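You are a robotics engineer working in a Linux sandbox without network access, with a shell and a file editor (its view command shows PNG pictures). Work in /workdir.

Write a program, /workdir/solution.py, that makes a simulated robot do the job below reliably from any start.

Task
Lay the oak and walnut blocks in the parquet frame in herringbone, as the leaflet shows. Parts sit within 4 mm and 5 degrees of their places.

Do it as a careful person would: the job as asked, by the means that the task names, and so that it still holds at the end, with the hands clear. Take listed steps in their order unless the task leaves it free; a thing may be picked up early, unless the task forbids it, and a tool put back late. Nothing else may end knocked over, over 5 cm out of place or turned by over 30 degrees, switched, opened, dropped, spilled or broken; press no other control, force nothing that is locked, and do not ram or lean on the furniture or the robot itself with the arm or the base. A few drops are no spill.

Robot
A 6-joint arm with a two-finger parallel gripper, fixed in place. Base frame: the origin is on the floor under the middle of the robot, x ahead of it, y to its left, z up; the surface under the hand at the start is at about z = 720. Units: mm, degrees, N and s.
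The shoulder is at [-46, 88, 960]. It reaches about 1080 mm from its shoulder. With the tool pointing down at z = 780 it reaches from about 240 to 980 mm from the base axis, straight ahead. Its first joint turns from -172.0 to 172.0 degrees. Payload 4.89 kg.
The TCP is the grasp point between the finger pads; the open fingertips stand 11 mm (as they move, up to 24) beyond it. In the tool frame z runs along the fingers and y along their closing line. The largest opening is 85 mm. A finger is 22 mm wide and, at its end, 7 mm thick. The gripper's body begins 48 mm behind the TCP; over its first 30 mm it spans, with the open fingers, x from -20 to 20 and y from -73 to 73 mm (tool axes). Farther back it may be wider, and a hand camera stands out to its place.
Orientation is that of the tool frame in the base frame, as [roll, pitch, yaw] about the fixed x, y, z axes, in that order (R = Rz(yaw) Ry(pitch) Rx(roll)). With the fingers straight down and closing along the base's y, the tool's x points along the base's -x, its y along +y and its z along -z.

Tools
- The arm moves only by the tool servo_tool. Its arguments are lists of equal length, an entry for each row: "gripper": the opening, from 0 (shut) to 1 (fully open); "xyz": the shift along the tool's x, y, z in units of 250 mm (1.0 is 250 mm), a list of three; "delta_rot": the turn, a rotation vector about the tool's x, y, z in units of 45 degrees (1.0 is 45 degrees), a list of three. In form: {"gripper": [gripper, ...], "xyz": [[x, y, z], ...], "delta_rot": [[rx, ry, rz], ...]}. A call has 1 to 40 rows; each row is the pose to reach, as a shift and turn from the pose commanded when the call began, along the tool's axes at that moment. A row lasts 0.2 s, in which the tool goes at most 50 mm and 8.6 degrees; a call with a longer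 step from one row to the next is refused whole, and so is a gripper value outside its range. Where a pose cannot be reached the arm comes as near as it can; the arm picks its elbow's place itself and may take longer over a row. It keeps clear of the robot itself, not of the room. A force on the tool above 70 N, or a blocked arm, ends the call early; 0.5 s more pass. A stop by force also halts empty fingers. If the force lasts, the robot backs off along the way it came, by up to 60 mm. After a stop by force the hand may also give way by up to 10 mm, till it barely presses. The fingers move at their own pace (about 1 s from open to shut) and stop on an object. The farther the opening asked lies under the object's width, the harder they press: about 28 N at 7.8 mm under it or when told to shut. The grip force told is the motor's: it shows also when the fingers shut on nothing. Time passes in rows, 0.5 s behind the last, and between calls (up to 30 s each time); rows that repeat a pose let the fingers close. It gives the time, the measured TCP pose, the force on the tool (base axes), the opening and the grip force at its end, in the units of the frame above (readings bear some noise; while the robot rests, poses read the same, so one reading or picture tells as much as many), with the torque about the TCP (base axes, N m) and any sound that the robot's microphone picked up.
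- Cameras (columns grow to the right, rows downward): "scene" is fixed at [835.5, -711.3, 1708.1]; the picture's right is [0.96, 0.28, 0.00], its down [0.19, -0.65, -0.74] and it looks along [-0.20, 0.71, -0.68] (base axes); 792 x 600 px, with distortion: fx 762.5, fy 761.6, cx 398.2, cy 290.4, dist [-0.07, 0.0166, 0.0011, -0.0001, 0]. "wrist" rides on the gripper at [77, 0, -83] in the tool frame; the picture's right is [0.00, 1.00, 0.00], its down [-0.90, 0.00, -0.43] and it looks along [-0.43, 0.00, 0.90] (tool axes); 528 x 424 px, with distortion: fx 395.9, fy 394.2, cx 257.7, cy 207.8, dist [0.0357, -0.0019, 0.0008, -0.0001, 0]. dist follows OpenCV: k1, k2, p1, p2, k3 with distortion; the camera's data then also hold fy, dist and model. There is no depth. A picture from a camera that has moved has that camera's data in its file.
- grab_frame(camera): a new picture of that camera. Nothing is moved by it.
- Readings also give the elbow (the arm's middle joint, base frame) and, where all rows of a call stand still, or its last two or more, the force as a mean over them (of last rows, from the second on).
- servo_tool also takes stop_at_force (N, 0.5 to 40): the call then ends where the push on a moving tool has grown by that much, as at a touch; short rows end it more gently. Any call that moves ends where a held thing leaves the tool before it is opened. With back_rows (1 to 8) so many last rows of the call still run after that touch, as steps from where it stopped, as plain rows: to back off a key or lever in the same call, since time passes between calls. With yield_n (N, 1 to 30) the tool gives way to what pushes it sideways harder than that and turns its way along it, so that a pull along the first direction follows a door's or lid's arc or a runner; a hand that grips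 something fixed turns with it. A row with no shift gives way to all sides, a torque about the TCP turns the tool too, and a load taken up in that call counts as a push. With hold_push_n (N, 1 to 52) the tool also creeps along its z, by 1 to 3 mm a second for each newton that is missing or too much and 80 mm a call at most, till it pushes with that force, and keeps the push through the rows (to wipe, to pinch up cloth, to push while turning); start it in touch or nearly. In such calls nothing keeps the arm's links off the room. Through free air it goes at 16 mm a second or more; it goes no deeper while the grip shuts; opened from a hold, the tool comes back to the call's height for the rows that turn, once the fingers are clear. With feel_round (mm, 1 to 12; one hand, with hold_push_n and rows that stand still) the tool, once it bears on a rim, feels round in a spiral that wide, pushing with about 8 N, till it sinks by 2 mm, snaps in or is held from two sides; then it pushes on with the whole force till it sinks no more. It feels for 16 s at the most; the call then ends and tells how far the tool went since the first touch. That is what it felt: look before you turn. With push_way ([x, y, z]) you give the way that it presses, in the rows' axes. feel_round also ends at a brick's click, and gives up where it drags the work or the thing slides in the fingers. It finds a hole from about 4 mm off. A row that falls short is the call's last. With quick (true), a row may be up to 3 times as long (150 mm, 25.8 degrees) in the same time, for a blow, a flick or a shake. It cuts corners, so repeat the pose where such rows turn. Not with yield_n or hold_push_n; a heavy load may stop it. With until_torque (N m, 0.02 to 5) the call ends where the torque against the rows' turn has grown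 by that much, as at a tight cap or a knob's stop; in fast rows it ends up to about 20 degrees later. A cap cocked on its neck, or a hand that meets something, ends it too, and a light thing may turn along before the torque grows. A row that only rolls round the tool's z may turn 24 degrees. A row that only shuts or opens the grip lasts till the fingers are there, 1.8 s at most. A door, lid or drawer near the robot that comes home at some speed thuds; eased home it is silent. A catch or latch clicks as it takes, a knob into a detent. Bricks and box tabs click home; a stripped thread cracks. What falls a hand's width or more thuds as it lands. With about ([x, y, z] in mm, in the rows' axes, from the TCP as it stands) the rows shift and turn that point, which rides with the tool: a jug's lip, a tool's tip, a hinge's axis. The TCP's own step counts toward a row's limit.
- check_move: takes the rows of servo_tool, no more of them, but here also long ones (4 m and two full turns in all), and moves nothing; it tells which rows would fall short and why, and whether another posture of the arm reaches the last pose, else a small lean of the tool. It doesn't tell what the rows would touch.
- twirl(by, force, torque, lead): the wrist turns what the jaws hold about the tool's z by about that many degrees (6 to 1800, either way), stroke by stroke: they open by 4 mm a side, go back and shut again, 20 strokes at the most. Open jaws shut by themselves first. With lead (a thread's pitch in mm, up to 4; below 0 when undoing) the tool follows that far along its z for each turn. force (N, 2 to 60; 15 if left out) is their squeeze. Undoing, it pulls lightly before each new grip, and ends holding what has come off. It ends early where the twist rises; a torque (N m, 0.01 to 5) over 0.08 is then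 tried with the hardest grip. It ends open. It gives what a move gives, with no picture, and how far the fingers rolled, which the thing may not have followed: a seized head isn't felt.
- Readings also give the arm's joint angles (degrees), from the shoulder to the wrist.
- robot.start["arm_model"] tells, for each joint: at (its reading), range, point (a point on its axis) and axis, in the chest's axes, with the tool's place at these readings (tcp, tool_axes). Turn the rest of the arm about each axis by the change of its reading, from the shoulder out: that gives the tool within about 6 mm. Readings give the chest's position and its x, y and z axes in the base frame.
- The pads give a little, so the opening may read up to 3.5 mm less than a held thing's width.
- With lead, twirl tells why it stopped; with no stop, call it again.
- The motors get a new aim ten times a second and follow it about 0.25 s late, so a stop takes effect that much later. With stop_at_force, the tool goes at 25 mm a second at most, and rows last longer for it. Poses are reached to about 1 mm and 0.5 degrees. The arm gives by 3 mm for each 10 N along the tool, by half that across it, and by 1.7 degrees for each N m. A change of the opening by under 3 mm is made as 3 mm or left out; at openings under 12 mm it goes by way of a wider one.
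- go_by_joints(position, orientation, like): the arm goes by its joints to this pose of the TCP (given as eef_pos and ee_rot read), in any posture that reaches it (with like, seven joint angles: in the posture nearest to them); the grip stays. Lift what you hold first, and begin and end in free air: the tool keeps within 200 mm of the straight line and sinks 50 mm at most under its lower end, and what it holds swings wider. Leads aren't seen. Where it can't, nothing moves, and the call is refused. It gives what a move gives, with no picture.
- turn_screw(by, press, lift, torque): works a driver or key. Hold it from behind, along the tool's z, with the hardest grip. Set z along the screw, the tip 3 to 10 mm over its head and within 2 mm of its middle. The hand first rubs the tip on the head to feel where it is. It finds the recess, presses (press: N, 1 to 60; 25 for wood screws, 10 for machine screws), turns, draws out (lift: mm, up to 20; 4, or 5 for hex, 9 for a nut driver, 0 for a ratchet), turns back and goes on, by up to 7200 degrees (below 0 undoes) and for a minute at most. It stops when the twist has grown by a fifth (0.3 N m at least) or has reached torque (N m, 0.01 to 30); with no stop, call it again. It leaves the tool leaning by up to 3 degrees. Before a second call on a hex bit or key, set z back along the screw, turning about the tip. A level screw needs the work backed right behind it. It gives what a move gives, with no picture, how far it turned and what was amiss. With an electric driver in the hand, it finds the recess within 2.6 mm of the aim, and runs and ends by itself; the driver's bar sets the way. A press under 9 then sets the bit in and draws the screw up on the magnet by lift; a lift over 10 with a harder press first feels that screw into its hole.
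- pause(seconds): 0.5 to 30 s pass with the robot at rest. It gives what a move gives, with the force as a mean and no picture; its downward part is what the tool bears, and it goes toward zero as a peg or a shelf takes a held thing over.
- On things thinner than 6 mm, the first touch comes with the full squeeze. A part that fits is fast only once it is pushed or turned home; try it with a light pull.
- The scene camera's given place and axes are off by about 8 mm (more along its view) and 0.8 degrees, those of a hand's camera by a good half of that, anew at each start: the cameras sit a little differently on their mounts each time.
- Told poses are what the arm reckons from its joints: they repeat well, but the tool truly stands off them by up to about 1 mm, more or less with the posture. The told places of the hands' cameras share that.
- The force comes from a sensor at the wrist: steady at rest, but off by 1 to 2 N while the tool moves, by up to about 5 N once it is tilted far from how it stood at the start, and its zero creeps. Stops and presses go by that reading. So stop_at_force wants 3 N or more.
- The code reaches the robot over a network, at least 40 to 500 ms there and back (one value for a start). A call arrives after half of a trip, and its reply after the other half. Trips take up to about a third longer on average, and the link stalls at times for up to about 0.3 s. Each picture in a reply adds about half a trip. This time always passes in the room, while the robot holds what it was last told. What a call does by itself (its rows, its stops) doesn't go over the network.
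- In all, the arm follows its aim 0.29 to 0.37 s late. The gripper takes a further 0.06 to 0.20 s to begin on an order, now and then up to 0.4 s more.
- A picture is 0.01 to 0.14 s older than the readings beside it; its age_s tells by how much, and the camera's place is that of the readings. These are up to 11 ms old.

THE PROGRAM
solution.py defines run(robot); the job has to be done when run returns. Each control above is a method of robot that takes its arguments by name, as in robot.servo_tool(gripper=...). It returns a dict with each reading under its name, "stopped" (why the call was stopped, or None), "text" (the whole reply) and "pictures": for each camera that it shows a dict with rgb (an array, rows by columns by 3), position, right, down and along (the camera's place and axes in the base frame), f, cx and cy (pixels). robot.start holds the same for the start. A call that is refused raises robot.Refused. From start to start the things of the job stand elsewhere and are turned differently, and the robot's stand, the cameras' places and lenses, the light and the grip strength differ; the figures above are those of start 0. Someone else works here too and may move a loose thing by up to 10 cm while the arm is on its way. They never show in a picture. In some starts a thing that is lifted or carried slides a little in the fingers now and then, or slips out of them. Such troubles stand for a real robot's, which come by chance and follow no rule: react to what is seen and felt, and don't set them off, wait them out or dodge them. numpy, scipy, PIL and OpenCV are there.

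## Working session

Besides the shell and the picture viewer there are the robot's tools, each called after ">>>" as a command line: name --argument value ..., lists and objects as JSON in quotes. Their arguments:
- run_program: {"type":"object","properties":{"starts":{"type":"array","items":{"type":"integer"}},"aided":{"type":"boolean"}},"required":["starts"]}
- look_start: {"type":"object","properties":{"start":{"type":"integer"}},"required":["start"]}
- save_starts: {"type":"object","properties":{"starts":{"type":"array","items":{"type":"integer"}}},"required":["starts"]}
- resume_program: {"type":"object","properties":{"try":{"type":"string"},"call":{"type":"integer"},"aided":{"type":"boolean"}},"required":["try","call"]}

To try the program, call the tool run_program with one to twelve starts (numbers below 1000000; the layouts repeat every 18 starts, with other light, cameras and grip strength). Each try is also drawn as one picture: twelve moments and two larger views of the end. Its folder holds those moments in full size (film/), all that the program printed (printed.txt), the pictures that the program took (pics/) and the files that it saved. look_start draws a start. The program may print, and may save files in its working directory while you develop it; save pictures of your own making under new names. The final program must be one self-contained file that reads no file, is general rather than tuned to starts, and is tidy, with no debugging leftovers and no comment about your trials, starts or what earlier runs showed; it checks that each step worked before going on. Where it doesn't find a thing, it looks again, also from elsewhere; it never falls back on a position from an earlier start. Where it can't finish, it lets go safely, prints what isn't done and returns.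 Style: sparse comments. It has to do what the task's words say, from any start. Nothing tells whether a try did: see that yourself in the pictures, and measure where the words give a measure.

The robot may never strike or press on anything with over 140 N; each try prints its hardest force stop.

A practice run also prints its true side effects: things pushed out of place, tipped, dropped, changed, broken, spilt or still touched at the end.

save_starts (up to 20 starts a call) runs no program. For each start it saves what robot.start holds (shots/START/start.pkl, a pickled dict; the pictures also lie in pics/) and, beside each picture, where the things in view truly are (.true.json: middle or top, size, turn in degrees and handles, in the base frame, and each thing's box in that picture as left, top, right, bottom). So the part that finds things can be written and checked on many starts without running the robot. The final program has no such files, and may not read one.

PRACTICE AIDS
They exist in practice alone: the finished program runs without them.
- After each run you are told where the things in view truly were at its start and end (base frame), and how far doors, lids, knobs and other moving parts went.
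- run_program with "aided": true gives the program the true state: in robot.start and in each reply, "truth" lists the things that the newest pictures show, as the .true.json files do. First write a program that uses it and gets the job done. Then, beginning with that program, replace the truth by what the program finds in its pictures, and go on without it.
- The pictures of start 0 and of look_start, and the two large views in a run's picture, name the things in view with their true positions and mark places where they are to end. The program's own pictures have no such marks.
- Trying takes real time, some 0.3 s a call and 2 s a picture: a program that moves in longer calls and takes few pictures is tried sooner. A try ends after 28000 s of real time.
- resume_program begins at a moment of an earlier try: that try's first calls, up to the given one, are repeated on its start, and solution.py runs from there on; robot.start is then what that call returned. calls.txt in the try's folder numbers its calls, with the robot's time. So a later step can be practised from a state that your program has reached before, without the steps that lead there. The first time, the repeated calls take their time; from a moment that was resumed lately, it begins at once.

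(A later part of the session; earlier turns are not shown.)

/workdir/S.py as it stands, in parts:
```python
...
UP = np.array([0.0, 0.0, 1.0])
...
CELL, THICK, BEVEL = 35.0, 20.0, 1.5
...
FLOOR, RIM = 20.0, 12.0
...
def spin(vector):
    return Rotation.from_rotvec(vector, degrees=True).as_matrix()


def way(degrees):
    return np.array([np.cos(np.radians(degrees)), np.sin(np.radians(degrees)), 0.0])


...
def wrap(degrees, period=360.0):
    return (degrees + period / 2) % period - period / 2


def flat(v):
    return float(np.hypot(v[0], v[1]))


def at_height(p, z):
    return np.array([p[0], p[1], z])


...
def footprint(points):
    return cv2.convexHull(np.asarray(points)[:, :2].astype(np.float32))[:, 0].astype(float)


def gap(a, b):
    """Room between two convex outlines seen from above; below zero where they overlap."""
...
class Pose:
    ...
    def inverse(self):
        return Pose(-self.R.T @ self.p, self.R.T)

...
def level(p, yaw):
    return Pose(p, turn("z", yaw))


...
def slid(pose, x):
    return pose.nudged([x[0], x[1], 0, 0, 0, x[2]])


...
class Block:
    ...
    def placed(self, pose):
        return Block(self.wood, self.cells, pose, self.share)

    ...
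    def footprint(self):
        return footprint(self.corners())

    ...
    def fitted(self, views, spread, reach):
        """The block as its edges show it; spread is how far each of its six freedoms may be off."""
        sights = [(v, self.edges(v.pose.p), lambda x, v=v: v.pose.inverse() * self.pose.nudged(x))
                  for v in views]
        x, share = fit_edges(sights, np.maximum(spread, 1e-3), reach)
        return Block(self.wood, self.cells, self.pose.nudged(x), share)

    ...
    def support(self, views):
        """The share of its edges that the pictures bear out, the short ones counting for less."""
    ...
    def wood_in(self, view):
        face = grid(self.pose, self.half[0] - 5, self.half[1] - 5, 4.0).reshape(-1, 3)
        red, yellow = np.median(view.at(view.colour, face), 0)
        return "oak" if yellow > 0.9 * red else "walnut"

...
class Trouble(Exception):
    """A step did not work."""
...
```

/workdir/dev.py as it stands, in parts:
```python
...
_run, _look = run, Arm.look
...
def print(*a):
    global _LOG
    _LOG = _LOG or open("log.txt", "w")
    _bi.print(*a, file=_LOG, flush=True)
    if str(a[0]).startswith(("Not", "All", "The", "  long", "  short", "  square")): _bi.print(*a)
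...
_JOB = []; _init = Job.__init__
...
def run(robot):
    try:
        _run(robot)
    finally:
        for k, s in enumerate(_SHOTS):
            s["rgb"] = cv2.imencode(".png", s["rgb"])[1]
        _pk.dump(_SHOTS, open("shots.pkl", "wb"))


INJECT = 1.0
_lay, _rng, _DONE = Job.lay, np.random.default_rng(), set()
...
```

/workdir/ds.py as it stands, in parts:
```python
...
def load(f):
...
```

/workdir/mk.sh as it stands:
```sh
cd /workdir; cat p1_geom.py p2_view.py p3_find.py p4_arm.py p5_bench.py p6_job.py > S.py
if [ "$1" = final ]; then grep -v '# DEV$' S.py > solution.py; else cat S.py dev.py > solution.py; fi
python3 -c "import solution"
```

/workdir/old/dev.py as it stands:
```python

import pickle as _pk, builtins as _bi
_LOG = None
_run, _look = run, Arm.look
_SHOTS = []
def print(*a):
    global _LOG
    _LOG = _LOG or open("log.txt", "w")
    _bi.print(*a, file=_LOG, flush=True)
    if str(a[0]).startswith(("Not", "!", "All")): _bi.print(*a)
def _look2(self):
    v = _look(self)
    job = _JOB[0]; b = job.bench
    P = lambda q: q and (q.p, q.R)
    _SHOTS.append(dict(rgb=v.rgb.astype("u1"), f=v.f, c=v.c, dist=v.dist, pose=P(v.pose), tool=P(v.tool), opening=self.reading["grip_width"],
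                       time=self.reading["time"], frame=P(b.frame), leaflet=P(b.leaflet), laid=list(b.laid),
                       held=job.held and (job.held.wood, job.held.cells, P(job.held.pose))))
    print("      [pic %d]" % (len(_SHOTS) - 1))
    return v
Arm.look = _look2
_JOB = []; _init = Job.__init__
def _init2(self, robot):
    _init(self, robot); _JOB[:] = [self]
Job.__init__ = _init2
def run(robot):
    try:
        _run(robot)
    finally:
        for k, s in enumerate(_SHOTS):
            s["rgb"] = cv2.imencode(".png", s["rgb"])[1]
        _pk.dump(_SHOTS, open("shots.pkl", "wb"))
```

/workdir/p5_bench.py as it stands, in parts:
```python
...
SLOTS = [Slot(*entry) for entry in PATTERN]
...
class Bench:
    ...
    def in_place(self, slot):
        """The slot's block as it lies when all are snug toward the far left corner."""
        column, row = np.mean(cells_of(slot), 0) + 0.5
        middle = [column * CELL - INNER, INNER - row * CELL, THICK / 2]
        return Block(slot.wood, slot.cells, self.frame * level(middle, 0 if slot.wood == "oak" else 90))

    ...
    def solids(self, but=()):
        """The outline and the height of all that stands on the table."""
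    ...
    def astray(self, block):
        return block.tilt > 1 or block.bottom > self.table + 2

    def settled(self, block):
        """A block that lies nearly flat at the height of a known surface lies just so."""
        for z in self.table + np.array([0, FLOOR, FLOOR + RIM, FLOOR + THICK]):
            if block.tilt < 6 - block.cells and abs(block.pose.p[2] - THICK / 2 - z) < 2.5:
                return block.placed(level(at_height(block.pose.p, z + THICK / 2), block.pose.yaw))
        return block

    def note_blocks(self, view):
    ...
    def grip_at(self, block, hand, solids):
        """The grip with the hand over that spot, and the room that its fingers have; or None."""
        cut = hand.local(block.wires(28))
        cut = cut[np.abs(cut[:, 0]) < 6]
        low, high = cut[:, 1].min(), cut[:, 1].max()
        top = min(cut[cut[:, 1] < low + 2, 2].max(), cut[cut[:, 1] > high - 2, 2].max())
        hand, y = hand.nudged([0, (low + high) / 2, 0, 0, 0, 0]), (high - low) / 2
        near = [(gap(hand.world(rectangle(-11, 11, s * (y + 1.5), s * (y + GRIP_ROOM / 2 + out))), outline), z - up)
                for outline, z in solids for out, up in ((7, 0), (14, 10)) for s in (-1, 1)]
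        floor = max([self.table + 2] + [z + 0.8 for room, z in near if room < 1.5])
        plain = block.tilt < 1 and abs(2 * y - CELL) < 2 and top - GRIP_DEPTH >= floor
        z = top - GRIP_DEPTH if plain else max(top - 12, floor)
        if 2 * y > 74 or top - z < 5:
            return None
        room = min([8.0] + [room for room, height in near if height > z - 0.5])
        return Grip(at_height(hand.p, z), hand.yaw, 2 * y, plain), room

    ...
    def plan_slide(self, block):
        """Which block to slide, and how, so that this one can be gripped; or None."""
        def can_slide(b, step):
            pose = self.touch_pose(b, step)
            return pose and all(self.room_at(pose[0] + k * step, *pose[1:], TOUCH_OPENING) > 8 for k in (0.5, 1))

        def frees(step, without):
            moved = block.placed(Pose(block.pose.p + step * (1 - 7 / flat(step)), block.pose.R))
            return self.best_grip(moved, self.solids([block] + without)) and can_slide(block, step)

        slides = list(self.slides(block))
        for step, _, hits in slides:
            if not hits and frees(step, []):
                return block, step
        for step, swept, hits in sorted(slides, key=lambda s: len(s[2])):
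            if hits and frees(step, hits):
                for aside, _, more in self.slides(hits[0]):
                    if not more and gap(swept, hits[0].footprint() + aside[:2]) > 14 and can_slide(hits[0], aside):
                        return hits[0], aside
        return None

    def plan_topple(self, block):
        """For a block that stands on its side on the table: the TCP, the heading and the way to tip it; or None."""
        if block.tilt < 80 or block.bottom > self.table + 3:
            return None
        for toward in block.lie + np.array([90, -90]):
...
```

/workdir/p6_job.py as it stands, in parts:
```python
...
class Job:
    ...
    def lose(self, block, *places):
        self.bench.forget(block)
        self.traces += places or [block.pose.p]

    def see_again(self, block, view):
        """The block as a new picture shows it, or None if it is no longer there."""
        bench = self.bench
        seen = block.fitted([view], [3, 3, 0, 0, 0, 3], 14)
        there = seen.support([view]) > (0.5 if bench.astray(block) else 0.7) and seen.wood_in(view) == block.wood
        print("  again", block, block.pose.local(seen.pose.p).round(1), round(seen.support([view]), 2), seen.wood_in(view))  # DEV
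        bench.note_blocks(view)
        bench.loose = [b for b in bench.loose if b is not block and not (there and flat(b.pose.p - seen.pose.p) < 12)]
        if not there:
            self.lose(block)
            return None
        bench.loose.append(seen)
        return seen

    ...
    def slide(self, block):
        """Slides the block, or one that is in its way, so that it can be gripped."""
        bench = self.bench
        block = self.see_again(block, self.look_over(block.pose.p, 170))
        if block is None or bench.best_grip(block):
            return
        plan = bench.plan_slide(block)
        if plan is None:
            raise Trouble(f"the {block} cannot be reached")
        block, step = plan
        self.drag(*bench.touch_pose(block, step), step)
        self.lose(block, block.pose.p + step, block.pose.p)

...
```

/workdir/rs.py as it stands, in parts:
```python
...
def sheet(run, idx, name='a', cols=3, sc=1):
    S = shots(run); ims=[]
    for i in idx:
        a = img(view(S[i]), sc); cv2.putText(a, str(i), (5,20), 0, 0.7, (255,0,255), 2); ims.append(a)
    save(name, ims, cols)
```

```bash
cd /workdir && python3 - <<'E'
import re
def sub(f,a,b):
    s=open(f).read(); assert s.count(a)==1,(f,a,s.count(a)); open(f,'w').write(s.replace(a,b))
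sub('p5_bench.py','''        """A block that lies nearly flat at the height of a known surface lies just so."""
        for z in self.table + np.array([0, FLOOR, FLOOR + RIM, FLOOR + THICK]):
            if block.tilt < 6 - block.cells and abs(block.pose.p[2] - THICK / 2 - z) < 2.5:
                return block.placed(level(at_height(block.pose.p, z + THICK / 2), block.pose.yaw))
        return block
''','''        """A block with one side nearly flat on a known surface lies just so."""
        p, R = block.pose.p, block.pose.R
        axis = np.abs(R[2]).argmax()
        righting = np.degrees(np.cross(R[:, axis] * np.sign(R[2, axis]), UP))
        angle, height = (6 - block.cells, 2.5) if axis == 2 else (10, 4)
        for z in self.table + block.half[axis] + np.array([0, FLOOR, FLOOR + THICK, FLOOR + RIM]):
            if np.linalg.norm(righting) < angle and abs(p[2] - z) < height:
                return block.placed(Pose(at_height(p, z), spin(righting) @ R))
        return block
''')
sub('p5_bench.py','''cut[cut[:, 1] < low + 2, 2].max(), cut[cut[:, 1] > high - 2, 2].max())''','''cut[cut[:, 1] < low + 3.5, 2].max(), cut[cut[:, 1] > high - 3.5, 2].max())''')
sub('p5_bench.py','''                        return hits[0], aside
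        return None
''','''                        return hits[0], aside
        others = [outline for outline, z in self.solids([block]) if z > block.bottom + 3]
        for step, _, hits in sorted(slides, key=lambda s: -min(gap(block.footprint() + s[0][:2], o) for o in others)):
            if not hits and can_slide(block, step):
                return block, step
        return None
''')
sub('p5_bench.py','''        """Which block to slide, and how, so that this one can be gripped; or None."""''','''        """Which block to slide, and how, so that this one can be gripped or at least has more room; or None."""''')
sub('p6_job.py','''        seen = block.fitted([view], [3, 3, 0, 0, 0, 3], 14)
        there = seen.support([view]) > (0.5 if bench.astray(block) else 0.7) and seen.wood_in(view) == block.wood
''','''        upright = block.pose.R[2] ** 2
        seen = block.fitted([view], 3 * np.r_[1 - upright, upright], 14)
        if bench.astray(block):
            there = seen.support([view]) > 0.5
        else:
            there = seen.support([view]) > 0.7 and seen.wood_in(view) == block.wood
''')
sub('p6_job.py','''        if plan is None:
            raise Trouble(f"the {block} cannot be reached")''','''        if plan is None:
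            self.lose(block)
            raise Trouble(f"the {block} cannot be reached")''')
s=open('dev.py').read()
s=s.replace('INJECT = 1.0','INJECT = 0.0\nSHIFT = 0.0')
s=s.replace('''    try:
        _run(robot)
    finally:
''','''    try:
        _run(robot)
        _check(robot)
    finally:
''')
s+='''
_F0 = []
_measure = Job.measure_frame
def _measure2(self):
    _measure(self); _F0[:] = [self.frame]
Job.measure_frame = _measure2
def _check(robot):
    job = _JOB[0]
    d = _F0[0].inverse() * job.frame
    _bi.print("time", job.arm.reading["time"], "creep", d.p[:2].round(1), round(d.yaw, 2))
    truth = robot.grab_frame(camera="scene").get("truth")
    if truth:
        worst = []
        for s in SLOTS:
            b = job.bench.in_place(s)
            c = [t for t in truth if t["name"] == repr(b)]
            t = min(c, key=lambda t: flat(np.array(t["centre"]) - b.pose.p))
            worst.append([flat(np.array(t["centre"]) - b.pose.p), abs(t["centre"][2] - 750), abs(wrap(t["yaw"] - b.pose.yaw, 90 if s.cells == 1 else 180)), t["tilt"]])
        _bi.print("worst xy, z, yaw, tilt", np.max(worst, 0).round(1))
_pick, _SH = Job.pick, []
def _pick2(self, block, grip):
    if SHIFT and len(self.bench.laid) in (0, 3, 7, 11, 15) and len(self.bench.laid) not in _SH:
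        _SH.append(len(self.bench.laid))
        _pick(self, block, grip)
        size = _rng.choice([8, 20, 50, 100]); a = _rng.uniform(0, 360); t = _rng.uniform(-1, 1) * size / 5
        self.bench.frame = slid(self.frame, [*(size * way(a))[:2], t])
        print("! shifted", size, round(a), round(t))
    else:
        _pick(self, block, grip)
Job.pick = _pick2
'''
open('dev.py','w').write(s)
E
bash mk.sh
```

```text
(no output)
```

>>> run_program --starts '[1,8,2,12,15,11]' --aided true

```text
start 1: the program ran to its end; ended at 826 s after 450 calls; force stops 0; side effects: none; picture: runs/011_start1/film.png
truly, at the start (base frame, mm): short oak block middle [259.0, 692.0, 730.0], turned -63.0 degrees; square oak block middle [399.0, 635.0, 730.0], turned 45.0 degrees; long walnut block middle [702.0, 258.0, 730.0], turned 46.0 degrees; long walnut block middle [805.0, 216.0, 730.0], turned 143.0 degrees; long walnut block middle [850.0, 358.0, 730.0], turned -50.0 degrees; short walnut block middle [928.0, 272.0, 730.0], turned -74.0 degrees; square walnut block middle [912.0, 438.0, 730.0], turned 86.0 degrees; square oak block middle [403.0, 718.0, 730.0], turned 32.0 degrees; short oak block middle [318.0, 550.0, 730.0], turned 166.0 degrees; long oak block middle [433.0, 526.0, 730.0], turned 55.0 degrees; long oak block middle [621.0, 679.0, 730.0], turned -23.0 degrees; long oak block middle [503.0, 844.0, 730.0], turned -155.0 degrees; long oak block middle [486.0, 670.0, 730.0], turned 84.0 degrees; square walnut block middle [597.0, 226.0, 730.0], turned 40.0 degrees; short walnut block middle [887.0, 148.0, 730.0], turned -40.0 degrees; long walnut block middle [836.0, 65.0, 730.0], turned 160.0 degrees
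truly, at the end (base frame, mm): short oak block middle [721.0, 413.0, 750.0], turned 135.0 degrees; square oak block middle [610.0, 524.0, 750.0], turned -45.0 degrees; long walnut block middle [610.0, 474.0, 750.0], turned 45.0 degrees; long walnut block middle [561.0, 474.0, 750.0], turned -135.0 degrees; long walnut block middle [660.0, 474.0, 750.0], turned 45.0 degrees; short walnut block middle [697.0, 462.0, 750.0], turned 45.0 degrees; square walnut block middle [585.0, 350.0, 750.0], turned 45.0 degrees; square oak block middle [759.0, 424.0, 750.0], turned -45.0 degrees; short oak block middle [647.0, 536.0, 750.0], turned 135.0 degrees; long oak block middle [684.0, 400.0, 750.0], turned -45.0 degrees; long oak block middle [635.0, 400.0, 750.0], turned -45.0 degrees; long oak block middle [536.0, 400.0, 750.0], turned 135.0 degrees; long oak block middle [586.0, 400.0, 750.0], turned -45.0 degrees; square walnut block middle [733.0, 450.0, 750.0], turned 45.0 degrees; short walnut block middle [623.0, 339.0, 750.0], turned 45.0 degrees; long walnut block middle [660.0, 326.0, 750.0], turned -135.0 degrees
All 16 blocks are laid.
time 826.3 creep [-0.1  0.3] -0.06
worst xy, z, yaw, tilt [2.2 0.  0.1 0. ]

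start 8: the program ran to its end; ended at 862 s after 413 calls; force stops 0; side effects: none; picture: runs/011_start8/film.png
truly, at the start (base frame, mm): short oak block middle [518.0, 638.0, 730.0], turned -10.0 degrees; square oak block middle [619.0, 605.0, 730.0], turned 54.0 degrees; long walnut block middle [639.0, 185.0, 730.0], turned 103.0 degrees; long walnut block middle [741.0, 142.0, 730.0], turned -116.0 degrees; long walnut block middle [500.0, 247.0, 730.0], turned -39.0 degrees; short walnut block middle [715.0, 316.0, 730.0], turned 17.0 degrees; square walnut block middle [686.0, 70.0, 730.0], turned -42.0 degrees; square oak block middle [406.0, 566.0, 730.0], turned 140.0 degrees; short oak block middle [303.0, 622.0, 730.0], turned -43.0 degrees; long oak block middle [593.0, 716.0, 730.0], turned 37.0 degrees; long oak block middle [413.0, 852.0, 730.0], turned 29.0 degrees; long oak block middle [271.0, 780.0, 730.0], turned -118.0 degrees; long oak block middle [389.0, 358.0, 730.0], turned 131.0 degrees; square walnut block middle [790.0, 427.0, 730.0], turned 119.0 degrees; short walnut block middle [826.0, 344.0, 730.0], turned -7.0 degrees; long walnut block middle [909.0, 218.0, 730.0], turned 61.0 degrees
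truly, at the end (base frame, mm): short oak block middle [576.0, 537.0, 750.0], turned -45.0 degrees; square oak block middle [539.0, 524.0, 750.0], turned -45.0 degrees; long walnut block middle [588.0, 475.0, 750.0], turned -135.0 degrees; long walnut block middle [490.0, 475.0, 750.0], turned -135.0 degrees; long walnut block middle [539.0, 475.0, 750.0], turned 45.0 degrees; short walnut block middle [625.0, 463.0, 750.0], turned 45.0 degrees; square walnut block middle [515.0, 351.0, 750.0], turned 45.0 degrees; square oak block middle [687.0, 426.0, 750.0], turned 135.0 degrees; short oak block middle [650.0, 414.0, 750.0], turned 135.0 degrees; long oak block middle [564.0, 401.0, 750.0], turned -44.0 degrees; long oak block middle [515.0, 401.0, 750.0], turned -45.0 degrees; long oak block middle [466.0, 400.0, 750.0], turned 135.0 degrees; long oak block middle [614.0, 401.0, 750.0], turned 136.0 degrees; square walnut block middle [662.0, 451.0, 750.0], turned 45.0 degrees; short walnut block middle [552.0, 339.0, 750.0], turned 45.0 degrees; long walnut block middle [589.0, 327.0, 750.0], turned 45.0 degrees
All 16 blocks are laid.
time 861.3 creep [-0.6  0.6] 0.29
worst xy, z, yaw, tilt [1.9 0.  0.8 0. ]

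start 2: the program ran to its end; ended at 1056 s after 454 calls; force stops 0; side effects: none; picture: runs/011_start2/film.png
truly, at the start (base frame, mm): short oak block middle [212.0, 647.0, 730.0], turned -42.0 degrees; square oak block middle [629.0, 814.0, 730.0], turned 12.0 degrees; long walnut block middle [709.0, 209.0, 730.0], turned -34.0 degrees; long walnut block middle [859.0, 167.0, 730.0], turned -79.0 degrees; long walnut block middle [726.0, 95.0, 730.0], turned -47.0 degrees; short walnut block middle [819.0, 35.0, 730.0], turned 100.0 degrees; square walnut block middle [612.0, 207.0, 730.0], turned -25.0 degrees; square oak block middle [653.0, 637.0, 730.0], turned -50.0 degrees; short oak block middle [345.0, 529.0, 730.0], turned -141.0 degrees; long oak block middle [431.0, 443.0, 730.0], turned 49.0 degrees; long oak block middle [499.0, 579.0, 730.0], turned -40.0 degrees; long oak block middle [338.0, 751.0, 730.0], turned -158.0 degrees; long oak block middle [546.0, 665.0, 730.0], turned -29.0 degrees; square walnut block middle [850.0, 463.0, 730.0], turned -153.0 degrees; short walnut block middle [953.0, 223.0, 730.0], turned 146.0 degrees; long walnut block middle [897.0, 332.0, 730.0], turned -101.0 degrees
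truly, at the end (base frame, mm): short oak block middle [721.0, 413.0, 750.0], turned 135.0 degrees; square oak block middle [759.0, 424.0, 750.0], turned -45.0 degrees; long walnut block middle [610.0, 474.0, 750.0], turned 45.0 degrees; long walnut block middle [561.0, 474.0, 750.0], turned 45.0 degrees; long walnut block middle [660.0, 327.0, 750.0], turned 45.0 degrees; short walnut block middle [623.0, 339.0, 750.0], turned -135.0 degrees; square walnut block middle [733.0, 450.0, 750.0], turned -135.0 degrees; square oak block middle [610.0, 524.0, 750.0], turned -45.0 degrees; short oak block middle [647.0, 536.0, 750.0], turned 135.0 degrees; long oak block middle [684.0, 401.0, 750.0], turned -45.0 degrees; long oak block middle [635.0, 400.0, 750.0], turned -45.0 degrees; long oak block middle [536.0, 400.0, 750.0], turned 135.0 degrees; long oak block middle [585.0, 400.0, 750.0], turned -45.0 degrees; square walnut block middle [584.0, 350.0, 750.0], turned -135.0 degrees; short walnut block middle [696.0, 462.0, 750.0], turned -135.0 degrees; long walnut block middle [659.0, 474.0, 750.0], turned -135.0 degrees
All 16 blocks are laid.
time 1055.2 creep [-0.4  0.7] 0.1
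worst xy, z, yaw, tilt [2.6 0.  0.1 0. ]

start 12: the program ran to its end; ended at 947 s after 478 calls; force stops 0; side effects: none; picture: runs/011_start12/film.png
truly, at the start (base frame, mm): short oak block middle [281.0, 847.0, 730.0], turned -124.0 degrees; square oak block middle [457.0, 835.0, 730.0], turned 162.0 degrees; long walnut block middle [722.0, 307.0, 730.0], turned -13.0 degrees; long walnut block middle [804.0, 195.0, 730.0], turned -165.0 degrees; long walnut block middle [770.0, 423.0, 730.0], turned 27.0 degrees; short walnut block middle [719.0, 140.0, 730.0], turned -33.0 degrees; square walnut block middle [609.0, 236.0, 730.0], turned -13.0 degrees; square oak block middle [433.0, 609.0, 730.0], turned -51.0 degrees; short oak block middle [311.0, 711.0, 730.0], turned -138.0 degrees; long oak block middle [375.0, 530.0, 730.0], turned -128.0 degrees; long oak block middle [625.0, 670.0, 730.0], turned 140.0 degrees; long oak block middle [440.0, 737.0, 730.0], turned -28.0 degrees; long oak block middle [225.0, 622.0, 730.0], turned 129.0 degrees; square walnut block middle [860.0, 284.0, 730.0], turned -26.0 degrees; short walnut block middle [893.0, 418.0, 730.0], turned -159.0 degrees; long walnut block middle [741.0, 556.0, 730.0], turned 149.0 degrees
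truly, at the end (base frame, mm): short oak block middle [651.0, 484.0, 750.0], turned 135.0 degrees; square oak block middle [687.0, 497.0, 750.0], turned 135.0 degrees; long walnut block middle [490.0, 545.0, 750.0], turned 45.0 degrees; long walnut block middle [590.0, 396.0, 750.0], turned -135.0 degrees; long walnut block middle [588.0, 545.0, 750.0], turned 45.0 degrees; short walnut block middle [625.0, 533.0, 750.0], turned 45.0 degrees; square walnut block middle [662.0, 521.0, 750.0], turned 45.0 degrees; square oak block middle [539.0, 595.0, 750.0], turned -45.0 degrees; short oak block middle [576.0, 607.0, 750.0], turned 135.0 degrees; long oak block middle [564.0, 472.0, 750.0], turned 135.0 degrees; long oak block middle [614.0, 472.0, 750.0], turned 135.0 degrees; long oak block middle [515.0, 471.0, 750.0], turned -45.0 degrees; long oak block middle [465.0, 471.0, 750.0], turned -45.0 degrees; square walnut block middle [515.0, 422.0, 750.0], turned 45.0 degrees; short walnut block middle [552.0, 410.0, 750.0], turned -135.0 degrees; long walnut block middle [539.0, 546.0, 750.0], turned -135.0 degrees
All 16 blocks are laid.
time 946.2 creep [-0.9  0.3] 0.15
worst xy, z, yaw, tilt [1.8 0.  0.  0. ]

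start 15: the program ran to its end; ended at 946 s after 515 calls; force stops 0; side effects: none; picture: runs/011_start15/film.png
truly, at the start (base frame, mm): short oak block middle [221.0, 794.0, 730.0], turned -160.0 degrees; square oak block middle [513.0, 678.0, 730.0], turned 6.0 degrees; long walnut block middle [624.0, 278.0, 730.0], turned -54.0 degrees; long walnut block middle [692.0, 386.0, 730.0], turned -144.0 degrees; long walnut block middle [762.0, 134.0, 730.0], turned -143.0 degrees; short walnut block middle [870.0, 358.0, 730.0], turned -53.0 degrees; square walnut block middle [510.0, 302.0, 730.0], turned 148.0 degrees; square oak block middle [447.0, 736.0, 730.0], turned 106.0 degrees; short oak block middle [358.0, 570.0, 730.0], turned -166.0 degrees; long oak block middle [242.0, 603.0, 730.0], turned -39.0 degrees; long oak block middle [421.0, 643.0, 730.0], turned -32.0 degrees; long oak block middle [367.0, 852.0, 730.0], turned 143.0 degrees; long oak block middle [705.0, 592.0, 730.0], turned 120.0 degrees; square walnut block middle [776.0, 453.0, 730.0], turned -95.0 degrees; short walnut block middle [764.0, 262.0, 730.0], turned -6.0 degrees; long walnut block middle [925.0, 492.0, 730.0], turned 31.0 degrees
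truly, at the end (base frame, mm): square oak block middle [540.0, 594.0, 750.0], turned -45.0 degrees; long walnut block middle [589.0, 545.0, 750.0], turned 45.0 degrees; long walnut block middle [540.0, 544.0, 750.0], turned -135.0 degrees; long walnut block middle [491.0, 545.0, 750.0], turned -135.0 degrees; short walnut block middle [870.0, 358.0, 730.0], turned -53.0 degrees; square walnut block middle [666.0, 517.0, 750.0], turned 44.0 degrees; square oak block middle [447.0, 736.0, 730.0], turned 106.0 degrees; short oak block middle [577.0, 606.0, 750.0], turned 135.0 degrees; long oak block middle [242.0, 603.0, 730.0], turned -39.0 degrees; long oak block middle [421.0, 643.0, 730.0], turned -32.0 degrees; long oak block middle [705.0, 592.0, 730.0], turned 120.0 degrees; square walnut block middle [734.0, 325.0, 737.0], turned -74.0 degrees; short walnut block middle [626.0, 532.0, 750.0], turned 45.0 degrees; long walnut block middle [925.0, 492.0, 730.0], turned 31.0 degrees; parquet frame middle [560.0, 490.0, 736.0], turned -45.0 degrees
Not done, as a block would not go in. Still to lay:
  square walnut block at column 5, row 1
  square oak block at column 6, row 1
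  short oak block at column 5, row 2
  long oak block at column 4, row 3
  long oak block at column 3, row 4
  long oak block at column 2, row 5
  long oak block at column 1, row 6
  square walnut block at column 4, row 6
  short walnut block at column 5, row 5
  long walnut block at column 6, row 4
time 945.9 creep [-1.2  0.6] -0.18
worst xy, z, yaw, tilt [196.   20.   14.7   0. ]

start 11: the program ran to its end; ended at 867 s after 424 calls; force stops 0; side effects: none; picture: runs/011_start11/film.png
truly, at the start (base frame, mm): short oak block middle [301.0, 528.0, 730.0], turned 53.0 degrees; square oak block middle [363.0, 422.0, 730.0], turned 125.0 degrees; long walnut block middle [700.0, 139.0, 730.0], turned -46.0 degrees; long walnut block middle [995.0, 325.0, 730.0], turned -59.0 degrees; long walnut block middle [871.0, 283.0, 730.0], turned 150.0 degrees; short walnut block middle [802.0, 74.0, 730.0], turned -50.0 degrees; square walnut block middle [735.0, 16.0, 730.0], turned 13.0 degrees; square oak block middle [597.0, 558.0, 730.0], turned 43.0 degrees; short oak block middle [399.0, 579.0, 730.0], turned 146.0 degrees; long oak block middle [456.0, 480.0, 730.0], turned -59.0 degrees; long oak block middle [256.0, 601.0, 730.0], turned -125.0 degrees; long oak block middle [448.0, 684.0, 730.0], turned -159.0 degrees; long oak block middle [537.0, 654.0, 730.0], turned 53.0 degrees; square walnut block middle [851.0, 146.0, 730.0], turned -141.0 degrees; short walnut block middle [960.0, 170.0, 730.0], turned 98.0 degrees; long walnut block middle [777.0, 200.0, 730.0], turned 129.0 degrees
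truly, at the end (base frame, mm): short oak block middle [721.0, 342.0, 750.0], turned -45.0 degrees; square oak block middle [759.0, 353.0, 750.0], turned 135.0 degrees; long walnut block middle [660.0, 403.0, 750.0], turned 45.0 degrees; long walnut block middle [660.0, 255.0, 750.0], turned 45.0 degrees; long walnut block middle [561.0, 404.0, 750.0], turned -135.0 degrees; short walnut block middle [697.0, 391.0, 750.0], turned 45.0 degrees; square walnut block middle [585.0, 280.0, 750.0], turned 45.0 degrees; square oak block middle [611.0, 453.0, 750.0], turned -45.0 degrees; short oak block middle [648.0, 465.0, 750.0], turned 135.0 degrees; long oak block middle [684.0, 330.0, 750.0], turned 135.0 degrees; long oak block middle [536.0, 330.0, 750.0], turned 135.0 degrees; long oak block middle [585.0, 330.0, 750.0], turned 135.0 degrees; long oak block middle [635.0, 330.0, 750.0], turned -45.0 degrees; square walnut block middle [733.0, 379.0, 750.0], turned -135.0 degrees; short walnut block middle [622.0, 268.0, 750.0], turned -135.0 degrees; long walnut block middle [610.0, 404.0, 750.0], turned -135.0 degrees
All 16 blocks are laid.
time 866.1 creep [-0.8  0.5] -0.25
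worst xy, z, yaw, tilt [  2.5   0.    0.5 180. ]
```

```bash
cd /workdir && grep -n -A400 "('walnut', 4, 0, 1)" runs/011_start15/log.txt | grep -v pic | head -150
```

```text
110:('walnut', 4, 0, 1) 312.9
112-  again square walnut block [ 0.  -0.3 -0. ] 0.98 walnut
113-  grip square walnut block [510.  301.3 730.1] True 35.0 False 34.7 [0.2 0.3 0.3]
114:('walnut', 4, 0, 1) 321.2
116-  held  [ 0.1 -0.   0.2] [-0.  -0.3  0.2] 0.97 0.97
117-  hover [-1.   0.2] -0.1 0.85
118-! dropped square walnut block [663. 513. 785.]
119:('walnut', 4, 0, 1) 332.3
123-  stray square walnut block [776.8 452.2 729.9] 2 85 0.99 1.17
124-  truth [([665.0, 516.0, 750.0], 44.0, 0), ([776.0, 453.0, 730.0], -95.0, 0)]
126-  again square walnut block [0.3 0.1 0. ] 0.99 walnut
127:('walnut', 4, 0, 1) 353.4
129-  again square walnut block [-0.3 -0.3  0. ] 0.98 walnut
130-  grip square walnut block [776.4 452.6 730.1] True 35.0 False 34.7 [-0.2  0.2  0.2]
131:('walnut', 4, 0, 1) 361.4
133-  held  [ 0.1 -0.   0.2] [ 0.  -0.1 -0.2] 0.97 0.97
134-  hover [0.2 0. ] -0.09 0.76
136-  held  [-0.1 -0.   0.2] [ 0.  -0.1 -0. ] 0.97 0.97
137-  hover [ 0.2 -0.3] -0.01 0.77
139-  held  [-0.  -0.   0.2] [ 0.  -0.1 -0.1] 0.97 0.97
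140-  hover [-0.6  0.1] -0.08 0.77
141-  put down [733. 324. 740.] 0
143-  frame [1.6 0.1] 0.29 0.83
144:('walnut', 4, 0, 1) 399.1
148-  stray square walnut block [733.  323.1 729.5] 1 15 0.99 1.28
149-  truth [([732.0, 324.0, 730.0], -75.0, 0)]
151-  again square walnut block [ 0.1 -0.4  0. ] 0.98 walnut
152:('walnut', 4, 0, 1) 417.3
154-  again square walnut block [-0.1  0.   0. ] 0.98 walnut
155-  grip square walnut block [732.5 323.  730.1] True 35.0 False 34.7 [0.6 0.2 0.5]
156:('walnut', 4, 0, 1) 425.2
158-  held  [ 0.2 -0.   0.3] [-0.  -0.2  0.1] 0.97 0.97
159-  hover [-1.4  0.1] -0.12 0.87
161-  held  [-0.1  0.   0.2] [-0.  -0.2  0.1] 0.97 0.97
162-  hover [ 0.3 -0.1] -0.06 0.83
164-  held  [-0.1  0.   0.2] [-0.  -0.1  0.1] 0.97 0.97
165-  hover [ 0.  -0.1] -0.17 0.84
166-  put down [733. 323. 740.] 0
168-  frame [ 0.6 -0. ] 0.42 0.86
169:('walnut', 4, 0, 1) 463.2
173-  stray square walnut block [732.5 323.2 730.1] 2 16 0.99 1.28
174-  truth [([732.0, 324.0, 730.0], -75.0, 0)]
176-  again square walnut block [-0.  -0.2  0. ] 0.98 walnut
177:('walnut', 4, 0, 1) 481.7
179-  again square walnut block [0.2 0.1 0. ] 0.98 walnut
180-  grip square walnut block [732.4 323.1 730.1] True 35.0 False 34.7 [-0.1 -0.3  0.4]
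181:('walnut', 4, 0, 1) 489.8
183-  held  [ 0.1 -0.   0.2] [ 0.  -0.2 -0.1] 0.97 0.97
184-  hover [-0.4 -0. ] -0.08 0.75
186-  held  [-0.1 -0.   0.1] [-0.  -0.1  0. ] 0.97 0.97
187-  hover [-0.7  0.2] -0.11 0.74
189-  held  [-0.2  0.   0.1] [ 0.  -0.2 -0. ] 0.97 0.97
190-  hover [ 0.3 -0.3] -0.13 0.79
191-  put down [733. 323. 740.] -1
193-  frame [1.1 0.3] 0.25 0.84
194:('walnut', 4, 0, 1) 527.4
198-  stray square walnut block [732.2 322.9 730. ] 1 16 0.99 1.29
199-  truth [([732.0, 324.0, 730.0], -74.0, 0)]
201-  again square walnut block [ 0.2 -0.3  0. ] 0.98 walnut
202:('walnut', 4, 0, 1) 546.0
204-  again square walnut block [0.1 0.1 0. ] 0.98 walnut
205-  grip square walnut block [732.1 322.8 730.1] True 35.0 False 34.7 [ 0.5 -0.  -0.2]
206:('walnut', 4, 0, 1) 553.8
208-  held  [ 0.2 -0.1  0.2] [ 0.  -0.2 -0. ] 0.97 0.97
209-  hover [-0.6  0. ] -0.09 0.84
211-  held  [-0.1 -0.   0.1] [-0.  -0.1  0.1] 0.97 0.97
212-  hover [-0.6 -0.3] -0.11 0.82
214-  held  [-0.   0.   0.1] [-0.  -0.1  0. ] 0.97 0.97
215-  hover [0.4 0.2] -0.06 0.81
216-  put down [733. 323. 740.] 0
218-  frame [1.  0.1] 0.27 0.83
219:('walnut', 4, 0, 1) 591.5
223-  stray square walnut block [732.8 323.1 730. ] 2 15 0.99 1.28
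224-  truth [([732.0, 324.0, 730.0], -75.0, 0)]
226-  again square walnut block [-0.2 -0.1  0. ] 0.98 walnut
227:('walnut', 4, 0, 1) 611.4
229-  again square walnut block [-0.2  0.   0. ] 0.98 walnut
230-  grip square walnut block [732.3 323.  730.1] True 35.0 False 34.7 [0.6 0.4 0.1]
231:('walnut', 4, 0, 1) 619.0
233-  held  [0.3 0.  0.3] [ 0.  -0.1 -0.1] 0.97 0.97
234-  hover [-1.3  0.2] -0.12 0.79
236-  held  [-0.1 -0.   0.2] [ 0.  -0.1 -0.1] 0.97 0.97
237-  hover [ 0.5 -0.2] -0.15 0.79
239-  held  [-0.1 -0.   0.2] [ 0.  -0.1 -0.1] 0.97 0.97
240-  hover [-0.5  0.2] -0.04 0.78
241-  put down [733. 324. 740.] 0
242-! dropped square walnut block [732. 324. 792.]
243:('walnut', 4, 0, 1) 648.3
247-  stray square walnut block [733.3 318.8 740.9] 11 13 0.73 0.83
248-  truth [([734.0, 315.0, 737.0], -76.0, 90)]
250-  again square walnut block [-0.4  0.4  0. ] 0.73 walnut
251-  grip square walnut block [732.8 319.1 740.9] False 38.0 False 19.9 [ 0.1 -0.1  0.4]
252:('walnut', 4, 0, 1) 679.2
253-  put down [733. 324. 740.] -2
254:('walnut', 4, 0, 1) 692.5
258-  stray square walnut block [730.9 319.4 739.4] 25 16 0.68 0.77
259-  truth [([731.0, 323.0, 737.0], -74.0, 90)]
261-  again square walnut block [0.4 0.5 0.2] 0.81 walnut
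262-  grip square walnut block [731.2 319.9 739.8] False 40.2 False 19.9 [-0.1  0.6  0.7]
263:('walnut', 4, 0, 1) 719.1
264-  put down [733. 324. 740.] 2
265:('walnut', 4, 0, 1) 732.3
269-  stray square walnut block [733.5 327.9 740. ] 14 15 0.73 0.78
270-  truth [([734.0, 325.0, 737.0], -75.0, 90)]
272-  again square walnut block [ 0.1 -0.2  0. ] 0.81 walnut
273-  grip square walnut block [733.6 327.7 740. ] False 38.9 False 19.9 [ 0.5 -0.7  0. ]
274:('walnut', 4, 0, 1) 762.2
275-  put down [733. 324. 740.] 0
276:('walnut', 4, 0, 1) 775.3
280-  stray square walnut block [731.4 326.9 739.9] 15 15 0.74 0.78
281-  truth [([732.0, 324.0, 737.0], -75.0, 90)]
283-  again square walnut block [-0.3  0.3  0. ] 0.81 walnut
284-  grip square walnut block [731.1 327.1 739.8] False 38.9 False 19.9 [ 0.3  0.3 -0. ]
285:('walnut', 4, 0, 1) 806.1
286-  put down [733. 324. 740.] 0
287:('walnut', 4, 0, 1) 819.0
291-  stray square walnut block [731.9 327.1 740.2] 16 15 0.73 0.78
292-  truth [([733.0, 325.0, 737.0], -74.0, 90)]
294-  again square walnut block [ 0.  -0.5  0. ] 0.81 walnut
295-  grip square walnut block [732.1 326.7 740.3] False 39.1 False 19.9 [-0.2  0.2 -0. ]
296:('walnut', 4, 0, 1) 848.5
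297-  put down [733. 324. 740.] 0
298:('walnut', 4, 0, 1) 861.3
302-  stray square walnut block [731.2 326.7 739.9] 15 15 0.68 0.78
303-  truth [([733.0, 324.0, 737.0], -75.0, 90)]
305-  again square walnut block [0.8 0.2 0. ] 0.81 walnut
306-  grip square walnut block [731.9 327.1 739.8] False 39.0 False 19.9 [-0.2  0.  -0. ]
307:('walnut', 4, 0, 1) 892.1
308-  put down [733. 324. 740.] 3
309:('walnut', 4, 0, 1) 905.0
313-  stray square walnut block [735.5 320.1 739.5] 24 16 0.68 0.75
314-  truth [([735.0, 324.0, 737.0], -75.0, 90)]
316-  again square walnut block [1.  1.2 0.2] 0.81 walnut
317-  grip square walnut block [736.1 321.3 740.1] False 40.1 False 19.9 [-0.   0.5  0. ]
318-  put down [733. 324. 740.] 2
319-Not done, as a block would not go in. Still to lay:
320-  square walnut block at column 5, row 1
321-  square oak block at column 6, row 1
322-  short oak block at column 5, row 2
323-  long oak block at column 4, row 3
324-  long oak block at column 3, row 4
325-  long oak block at column 2, row 5
326-  long oak block at column 1, row 6
327-  square walnut block at column 4, row 6
328-  short walnut block at column 5, row 5
329-  long walnut block at column 6, row 4
```

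```bash
cd /workdir && for s in 1 8 2 12 11; do echo == $s; grep -E "^!|stray|truth|drag|pressed|drawn|put down|SLID|down touched|survey" runs/011_start$s/log.txt; done
```

```text
== 1
survey 16 [-70. 247. -20.] 0.22 []
! dropped short oak block [460. 573. 811.]
  stray short oak block [407.  587.4 728.4] 2 -5 1.0 1.27
  truth [([407.0, 588.0, 730.0], 175.0, 0)]
  drag True [ 0.3 -0.2 -0.3] [-23. -13.   0.] 12 [0.7 1.4 0. ]
   pressed [ 0.2 -0.1 -0.3] [ 0.6 -0.1  2.4]
   drawn [-22.  -13.   -0.3] [3.4 1.4 2.5] None
  drag True [ 0.   0.3 -0.4] [-49. -13.   0.] 18 [1.  0.6 0.6]
   pressed [ 0.   0.3 -0.4] [0.2 0.5 3.2]
   drawn [-48.3 -12.9  -0.1] [3.1 1.4 4.1] None
  drag True [ 0.2  0.  -0.3] [-14.   4.   0.] 12 [1.  0.8 0.1]
   pressed [ 0.2  0.  -0.3] [0.2 0.6 2.9]
   drawn [-14.1   4.2  -0.4] [ 2.1 -0.6  3.3] None
== 8
survey 16 [120. 239. -20.] 0.24 []
! dropped short oak block [303. 622. 811.]
! dropped short oak block [438. 527. 812.]
== 2
survey 16 [ 70. 228. -20.] 0.24 []
  drag True [0.2 0.3 0.2] [-43. -76.   0.] 24 [-0.8 -1.5  1.4]
   pressed [0.2 0.3 0.2] [-1.9 -2.3  3.6]
   drawn [-43.5 -75.4  -2.5] [-1.3 -1.5  0.4] None
  drag True [-0.2  0.1  0.1] [-34. -20.   0.] 12 [-0.2 -0.7  0.6]
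   pressed [-0.2  0.3  0.1] [-1.  -1.6  3.3]
   drawn [-32.9 -20.    0.3] [1.8 0.1 5.6] None
  drag True [ 0.4 -0.   0.3] [-15.   4.   0.] 12 [-0.1 -1.   0.9]
   pressed [ 0.4 -0.   0.3] [-0.5 -1.8  3.7]
   drawn [-13.4   3.5   0. ] [ 1.6 -0.9  4.4] None
  held SLID [-7.2 -0.2  2.9] [ 0.  -5.3 -0.5] 0.85 0.98
  put down [486. 572. 740.] -5
  drag True [0.2 0.4 0. ] [-11.  11.   0.] 12 [ 0.1 -0.7  0.2]
   pressed [ 0.2  0.4 -0.1] [-0.7 -1.2  3.1]
   drawn [-9.7  9.5  0.1] [ 1.5 -2.3  2.8] None
== 12
survey 16 [-18. 242. -20.] 0.23 []
  drag True [ 0.1  0.1 -0.1] [ 1.  5. -0.] 0 [-0.3 -0.6  0.2]
   pressed [ 0.3  0.2 -0.1] [-2.1  1.   3.5]
   drawn [ 1.8  4.5 -0.2] [-0.2 -2.1  4. ] None
  held SLID [ 0.   0.5 -2.5] [-0.   0.1 -0.2] 0.82 0.98
  drag True [-0.4  0.2 -0.1] [-26.  -7.   0.] 12 [0.3 0.8 0.8]
   pressed [-0.5  0.2 -0.1] [-1.2 -0.7  2.6]
   drawn [-24.2  -7.3  -0.1] [2.1 1.3 4.8] None
  drag True [-0.   0.1 -0.3] [-11.  11.   0.] 12 [0.1 0.7 1.2]
   pressed [-0.1  0.3 -0.2] [-0.9  0.1  3.4]
   drawn [-9.5  9.6 -0.3] [ 1.8 -0.7  4.7] None
! dropped long walnut block [715. 278. 812.]
! dropped long walnut block [589. 397. 813.]
  stray long walnut block [595.  391.2 757.9] 87 45 1.0 1.12
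  truth [([595.0, 391.0, 757.0], -135.0, 90)]
  put down [415. 643. 740.] 0
  stray long walnut block [416.2 643.8 736.7] 89 51 0.99 1.1
  truth [([416.0, 644.0, 737.0], -129.0, 90)]
  drag True [-0.3  0.2 -0.5] [-20.  16.  -5.] 0 [-0.3  0.1  1.1]
   pressed [-0.3  0.4 -0.5] [-0.7 -0.2  4.3]
   drawn [-20.2  16.7  -8.3] [ 0.4  0.3 -0.5] None
== 11
survey 16 [-11. 183. -20.] 0.22 []
  held SLID [ 0.7  0.  -0.7] [ 0.  -3.1 -0.2] 0.84 0.97
! dropped square oak block [364. 422. 813.]
  stray square oak block [331.8 494.3 730.1] 5 -43 0.99 1.11
  truth [([330.0, 494.0, 730.0], -43.0, 180)]
  held SLID [ 0.4  0.1 -0.5] [ 0.  -4.1 -0.2] 0.84 0.97
  drag True [-0.  -0.2  0.5] [-76. -43.   0.] 24 [0.3 0.7 0.2]
   pressed [-0.  -0.2  0.5] [-0.7  0.8  3.1]
   drawn [-75.4 -42.8   0.4] [2.1 1.2 3.5] None
```

```bash
cd /workdir && head -12 runs/011_start15/log.txt; grep -h -A1 "  stray" runs/010*/log.txt | grep -v '^--' | paste - - | cut -c1-190
```

```text
('oak', 0, 0, 2) 0.0
      [pic 0]
  spot [574. 502. 740.] -45 1.08 0.47
      [pic 1]
      [pic 2]
      [pic 3]
      [pic 4]
frame [564.6 493.  740.1] -45.16 [ 86.9   1.4 -90. ] 0.9
      [pic 5]
      [pic 6]
      [pic 7]
      [pic 8]
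  stray short oak block [478.9 614.4 741.9] 17 18 0.99 1.15	  truth [([478.0, 614.0, 741.0], -162.0, 18)]
  stray square oak block [582.9 643.6 738.3] 90 -151 0.99 1.12	  truth [([583.0, 644.0, 737.0], 28.0, 90)]
  stray square oak block [516.1 628.5 738.1] 89 -46 0.99 1.2	  truth [([516.0, 629.0, 737.0], -46.0, 90)]
  stray long walnut block [600.5 516.2 764.4] 14 32 0.99 1.21	  truth [([601.0, 517.0, 763.0], -148.0, 14)]
  stray long walnut block [710.8 315.2 738.6] 87 4 0.99 1.1	  truth [([711.0, 315.0, 737.0], 4.0, 90)]
  stray long walnut block [611.7 385.  750.7] 1 52 0.99 1.14	  truth [([625.0, 508.0, 750.0], 45.0, 180), ([611.0, 385.0, 750.0], 52.0, 0)]
  stray short walnut block [688.1 462.9 750.2] 0 50 1.0 1.21	  truth [([688.0, 463.0, 750.0], 50.0, 0)]
  stray square oak block [587.5 516.4 770.6] 2 52 0.99 1.2	  truth [([575.0, 559.0, 750.0], -45.0, 180), ([587.0, 516.0, 770.0], -37.0, 0)]
  stray short oak block [522.2 514.4 770.9] 2 9 1.0 1.25	  truth [([522.0, 514.0, 770.0], -171.0, 0)]
  stray long oak block [466.4 554.8 738.2] 90 50 0.99 1.18	  truth [([465.0, 555.0, 737.0], -130.0, 90)]
  stray long oak block [564.7 624.4 754.9] 28 -51 0.99 1.16	  truth [([564.0, 625.0, 753.0], 129.0, 27)]
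  stray long oak block [542.8 450.8 770.6] 2 -47 0.99 1.11	  truth [([649.0, 435.0, 750.0], 135.0, 180), ([542.0, 451.0, 770.0], -46.0, 0)]
  stray long oak block [500.5 467.  771.7] 3 -46 0.99 1.2	  truth [([500.0, 468.0, 770.0], -46.0, 0)]
  stray square walnut block [554.8 379.6 759.6] 63 -44 1.0 0.85	  truth [([555.0, 380.0, 759.0], -135.0, 63)]
  stray square walnut block [554.7 379.7 760. ] 62 -45 0.99 0.96	  truth [([555.0, 380.0, 759.0], -135.0, 63)]
  stray square walnut block [554.5 379.8 759.7] 62 -45 0.99 0.93	  truth [([555.0, 380.0, 759.0], -135.0, 63)]
  stray square walnut block [554.4 379.9 760. ] 62 -45 0.99 0.9	  truth [([555.0, 380.0, 759.0], -135.0, 63)]
  stray square walnut block [554.7 379.8 760.3] 62 -44 0.99 0.94	  truth [([555.0, 380.0, 759.0], -135.0, 63)]
  stray square walnut block [554.5 379.7 759.8] 62 -45 0.99 0.9	  truth [([555.0, 380.0, 759.0], -135.0, 63)]
  stray square walnut block [554.6 379.8 759.7] 62 -45 0.99 0.92	  truth [([555.0, 380.0, 759.0], -135.0, 63)]
  stray square walnut block [554.5 379.8 760.1] 62 -45 0.99 0.9	  truth [([555.0, 380.0, 759.0], -135.0, 63)]
  stray square walnut block [554.6 379.7 760. ] 62 -45 0.99 0.91	  truth [([555.0, 380.0, 759.0], -135.0, 63)]
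  stray square walnut block [554.7 379.6 759.5] 62 -45 0.99 0.95	  truth [([555.0, 380.0, 759.0], -135.0, 63)]
  stray square oak block [499.2 510.5 739.6] 89 -46 0.99 0.94	  truth []
  stray long walnut block [614.6 393.2 750. ] 1 35 1.0 1.19	  truth [([613.0, 393.0, 750.0], -145.0, 0)]
  stray long walnut block [680.3 340.9 759. ] 84 42 0.99 1.0	  truth [([681.0, 340.0, 757.0], -138.0, 90)]
  stray short oak block [485.4 509.5 750.5] 2 -8 1.0 1.25	  truth [([485.0, 509.0, 750.0], -8.0, 0)]
  stray long walnut block [590.2 343.9 750.1] 1 43 0.99 1.24	  truth [([590.0, 343.0, 750.0], -137.0, 0)]
  stray long walnut block [576.7 217.5 763.7] 0 -1 0.99 1.24	  truth [([576.0, 217.0, 763.0], 179.0, 0)]
  stray long walnut block [524.7 331.3 750.2] 0 0 0.99 1.25	  truth [([525.0, 331.0, 750.0], 0.0, 0)]
  stray short walnut block [667.6 351.4 757.8] 10 16 0.98 1.19	  truth [([668.0, 351.0, 757.0], 16.0, 11)]
  stray square walnut block [709.2 356.3 763.5] 2 -43 0.99 1.21	  truth [([709.0, 355.0, 763.0], -134.0, 0)]
  stray square oak block [623.9 390.1 771.1] 1 33 0.99 1.15	  truth []
  stray short oak block [540.  395.1 770.8] 2 2 1.0 1.25	  truth [([540.0, 395.0, 770.0], 2.0, 0)]
  stray long oak block [440.8 327.  763.8] 1 -41 0.99 1.14	  truth [([441.0, 327.0, 763.0], -41.0, 0), ([613.0, 329.0, 750.0], 135.0, 180)]
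  stray long oak block [415.  421.4 750.6] 23 -27 0.99 1.2	  truth [([415.0, 420.0, 750.0], 152.0, 23)]
  stray long oak block [467.5 359.4 771.5] 10 -40 0.99 1.2	  truth [([466.0, 358.0, 770.0], 140.0, 0)]
  stray long oak block [467.1 385.1 770.7] 2 -40 1.0 1.2	  truth [([467.0, 384.0, 770.0], 139.0, 0)]
  stray square walnut block [570.5 237.  750.5] 1 49 0.99 1.2	  truth [([570.0, 236.0, 750.0], -132.0, 0)]
  stray short walnut block [582.6 255.  758.1] 37 36 0.99 0.99	  truth [([582.0, 254.0, 758.0], 36.0, 39)]
```

```bash
cd /workdir && grep -n "pic" runs/011_start15/log.txt | sed -n '34,40p;78,90p'; python3 -c "
from rs import *
import pickle
st=pickle.load(open('runs/011_start15/strays.pkl','rb'))
print([(s['n'],s['count']) for s in st])
n=st[0]['n']; m=st[6]['n']
sheet('011_start15',[n-3,n-2,n-1,m-3,m-2,m-1])
"
```

```text
121:      [pic 33]
122:      [pic 34]
125:      [pic 35]
128:      [pic 36]
132:      [pic 37]
135:      [pic 38]
138:      [pic 39]
245:      [pic 77]
246:      [pic 78]
249:      [pic 79]
255:      [pic 80]
256:      [pic 81]
257:      [pic 82]
260:      [pic 83]
266:      [pic 84]
267:      [pic 85]
268:      [pic 86]
271:      [pic 87]
277:      [pic 88]
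278:      [pic 89]
[(35, 3), (44, 3), (53, 3), (62, 3), (71, 3), (79, 3), (83, 3), (87, 3), (91, 3), (95, 3), (99, 3), (103, 3)]
```

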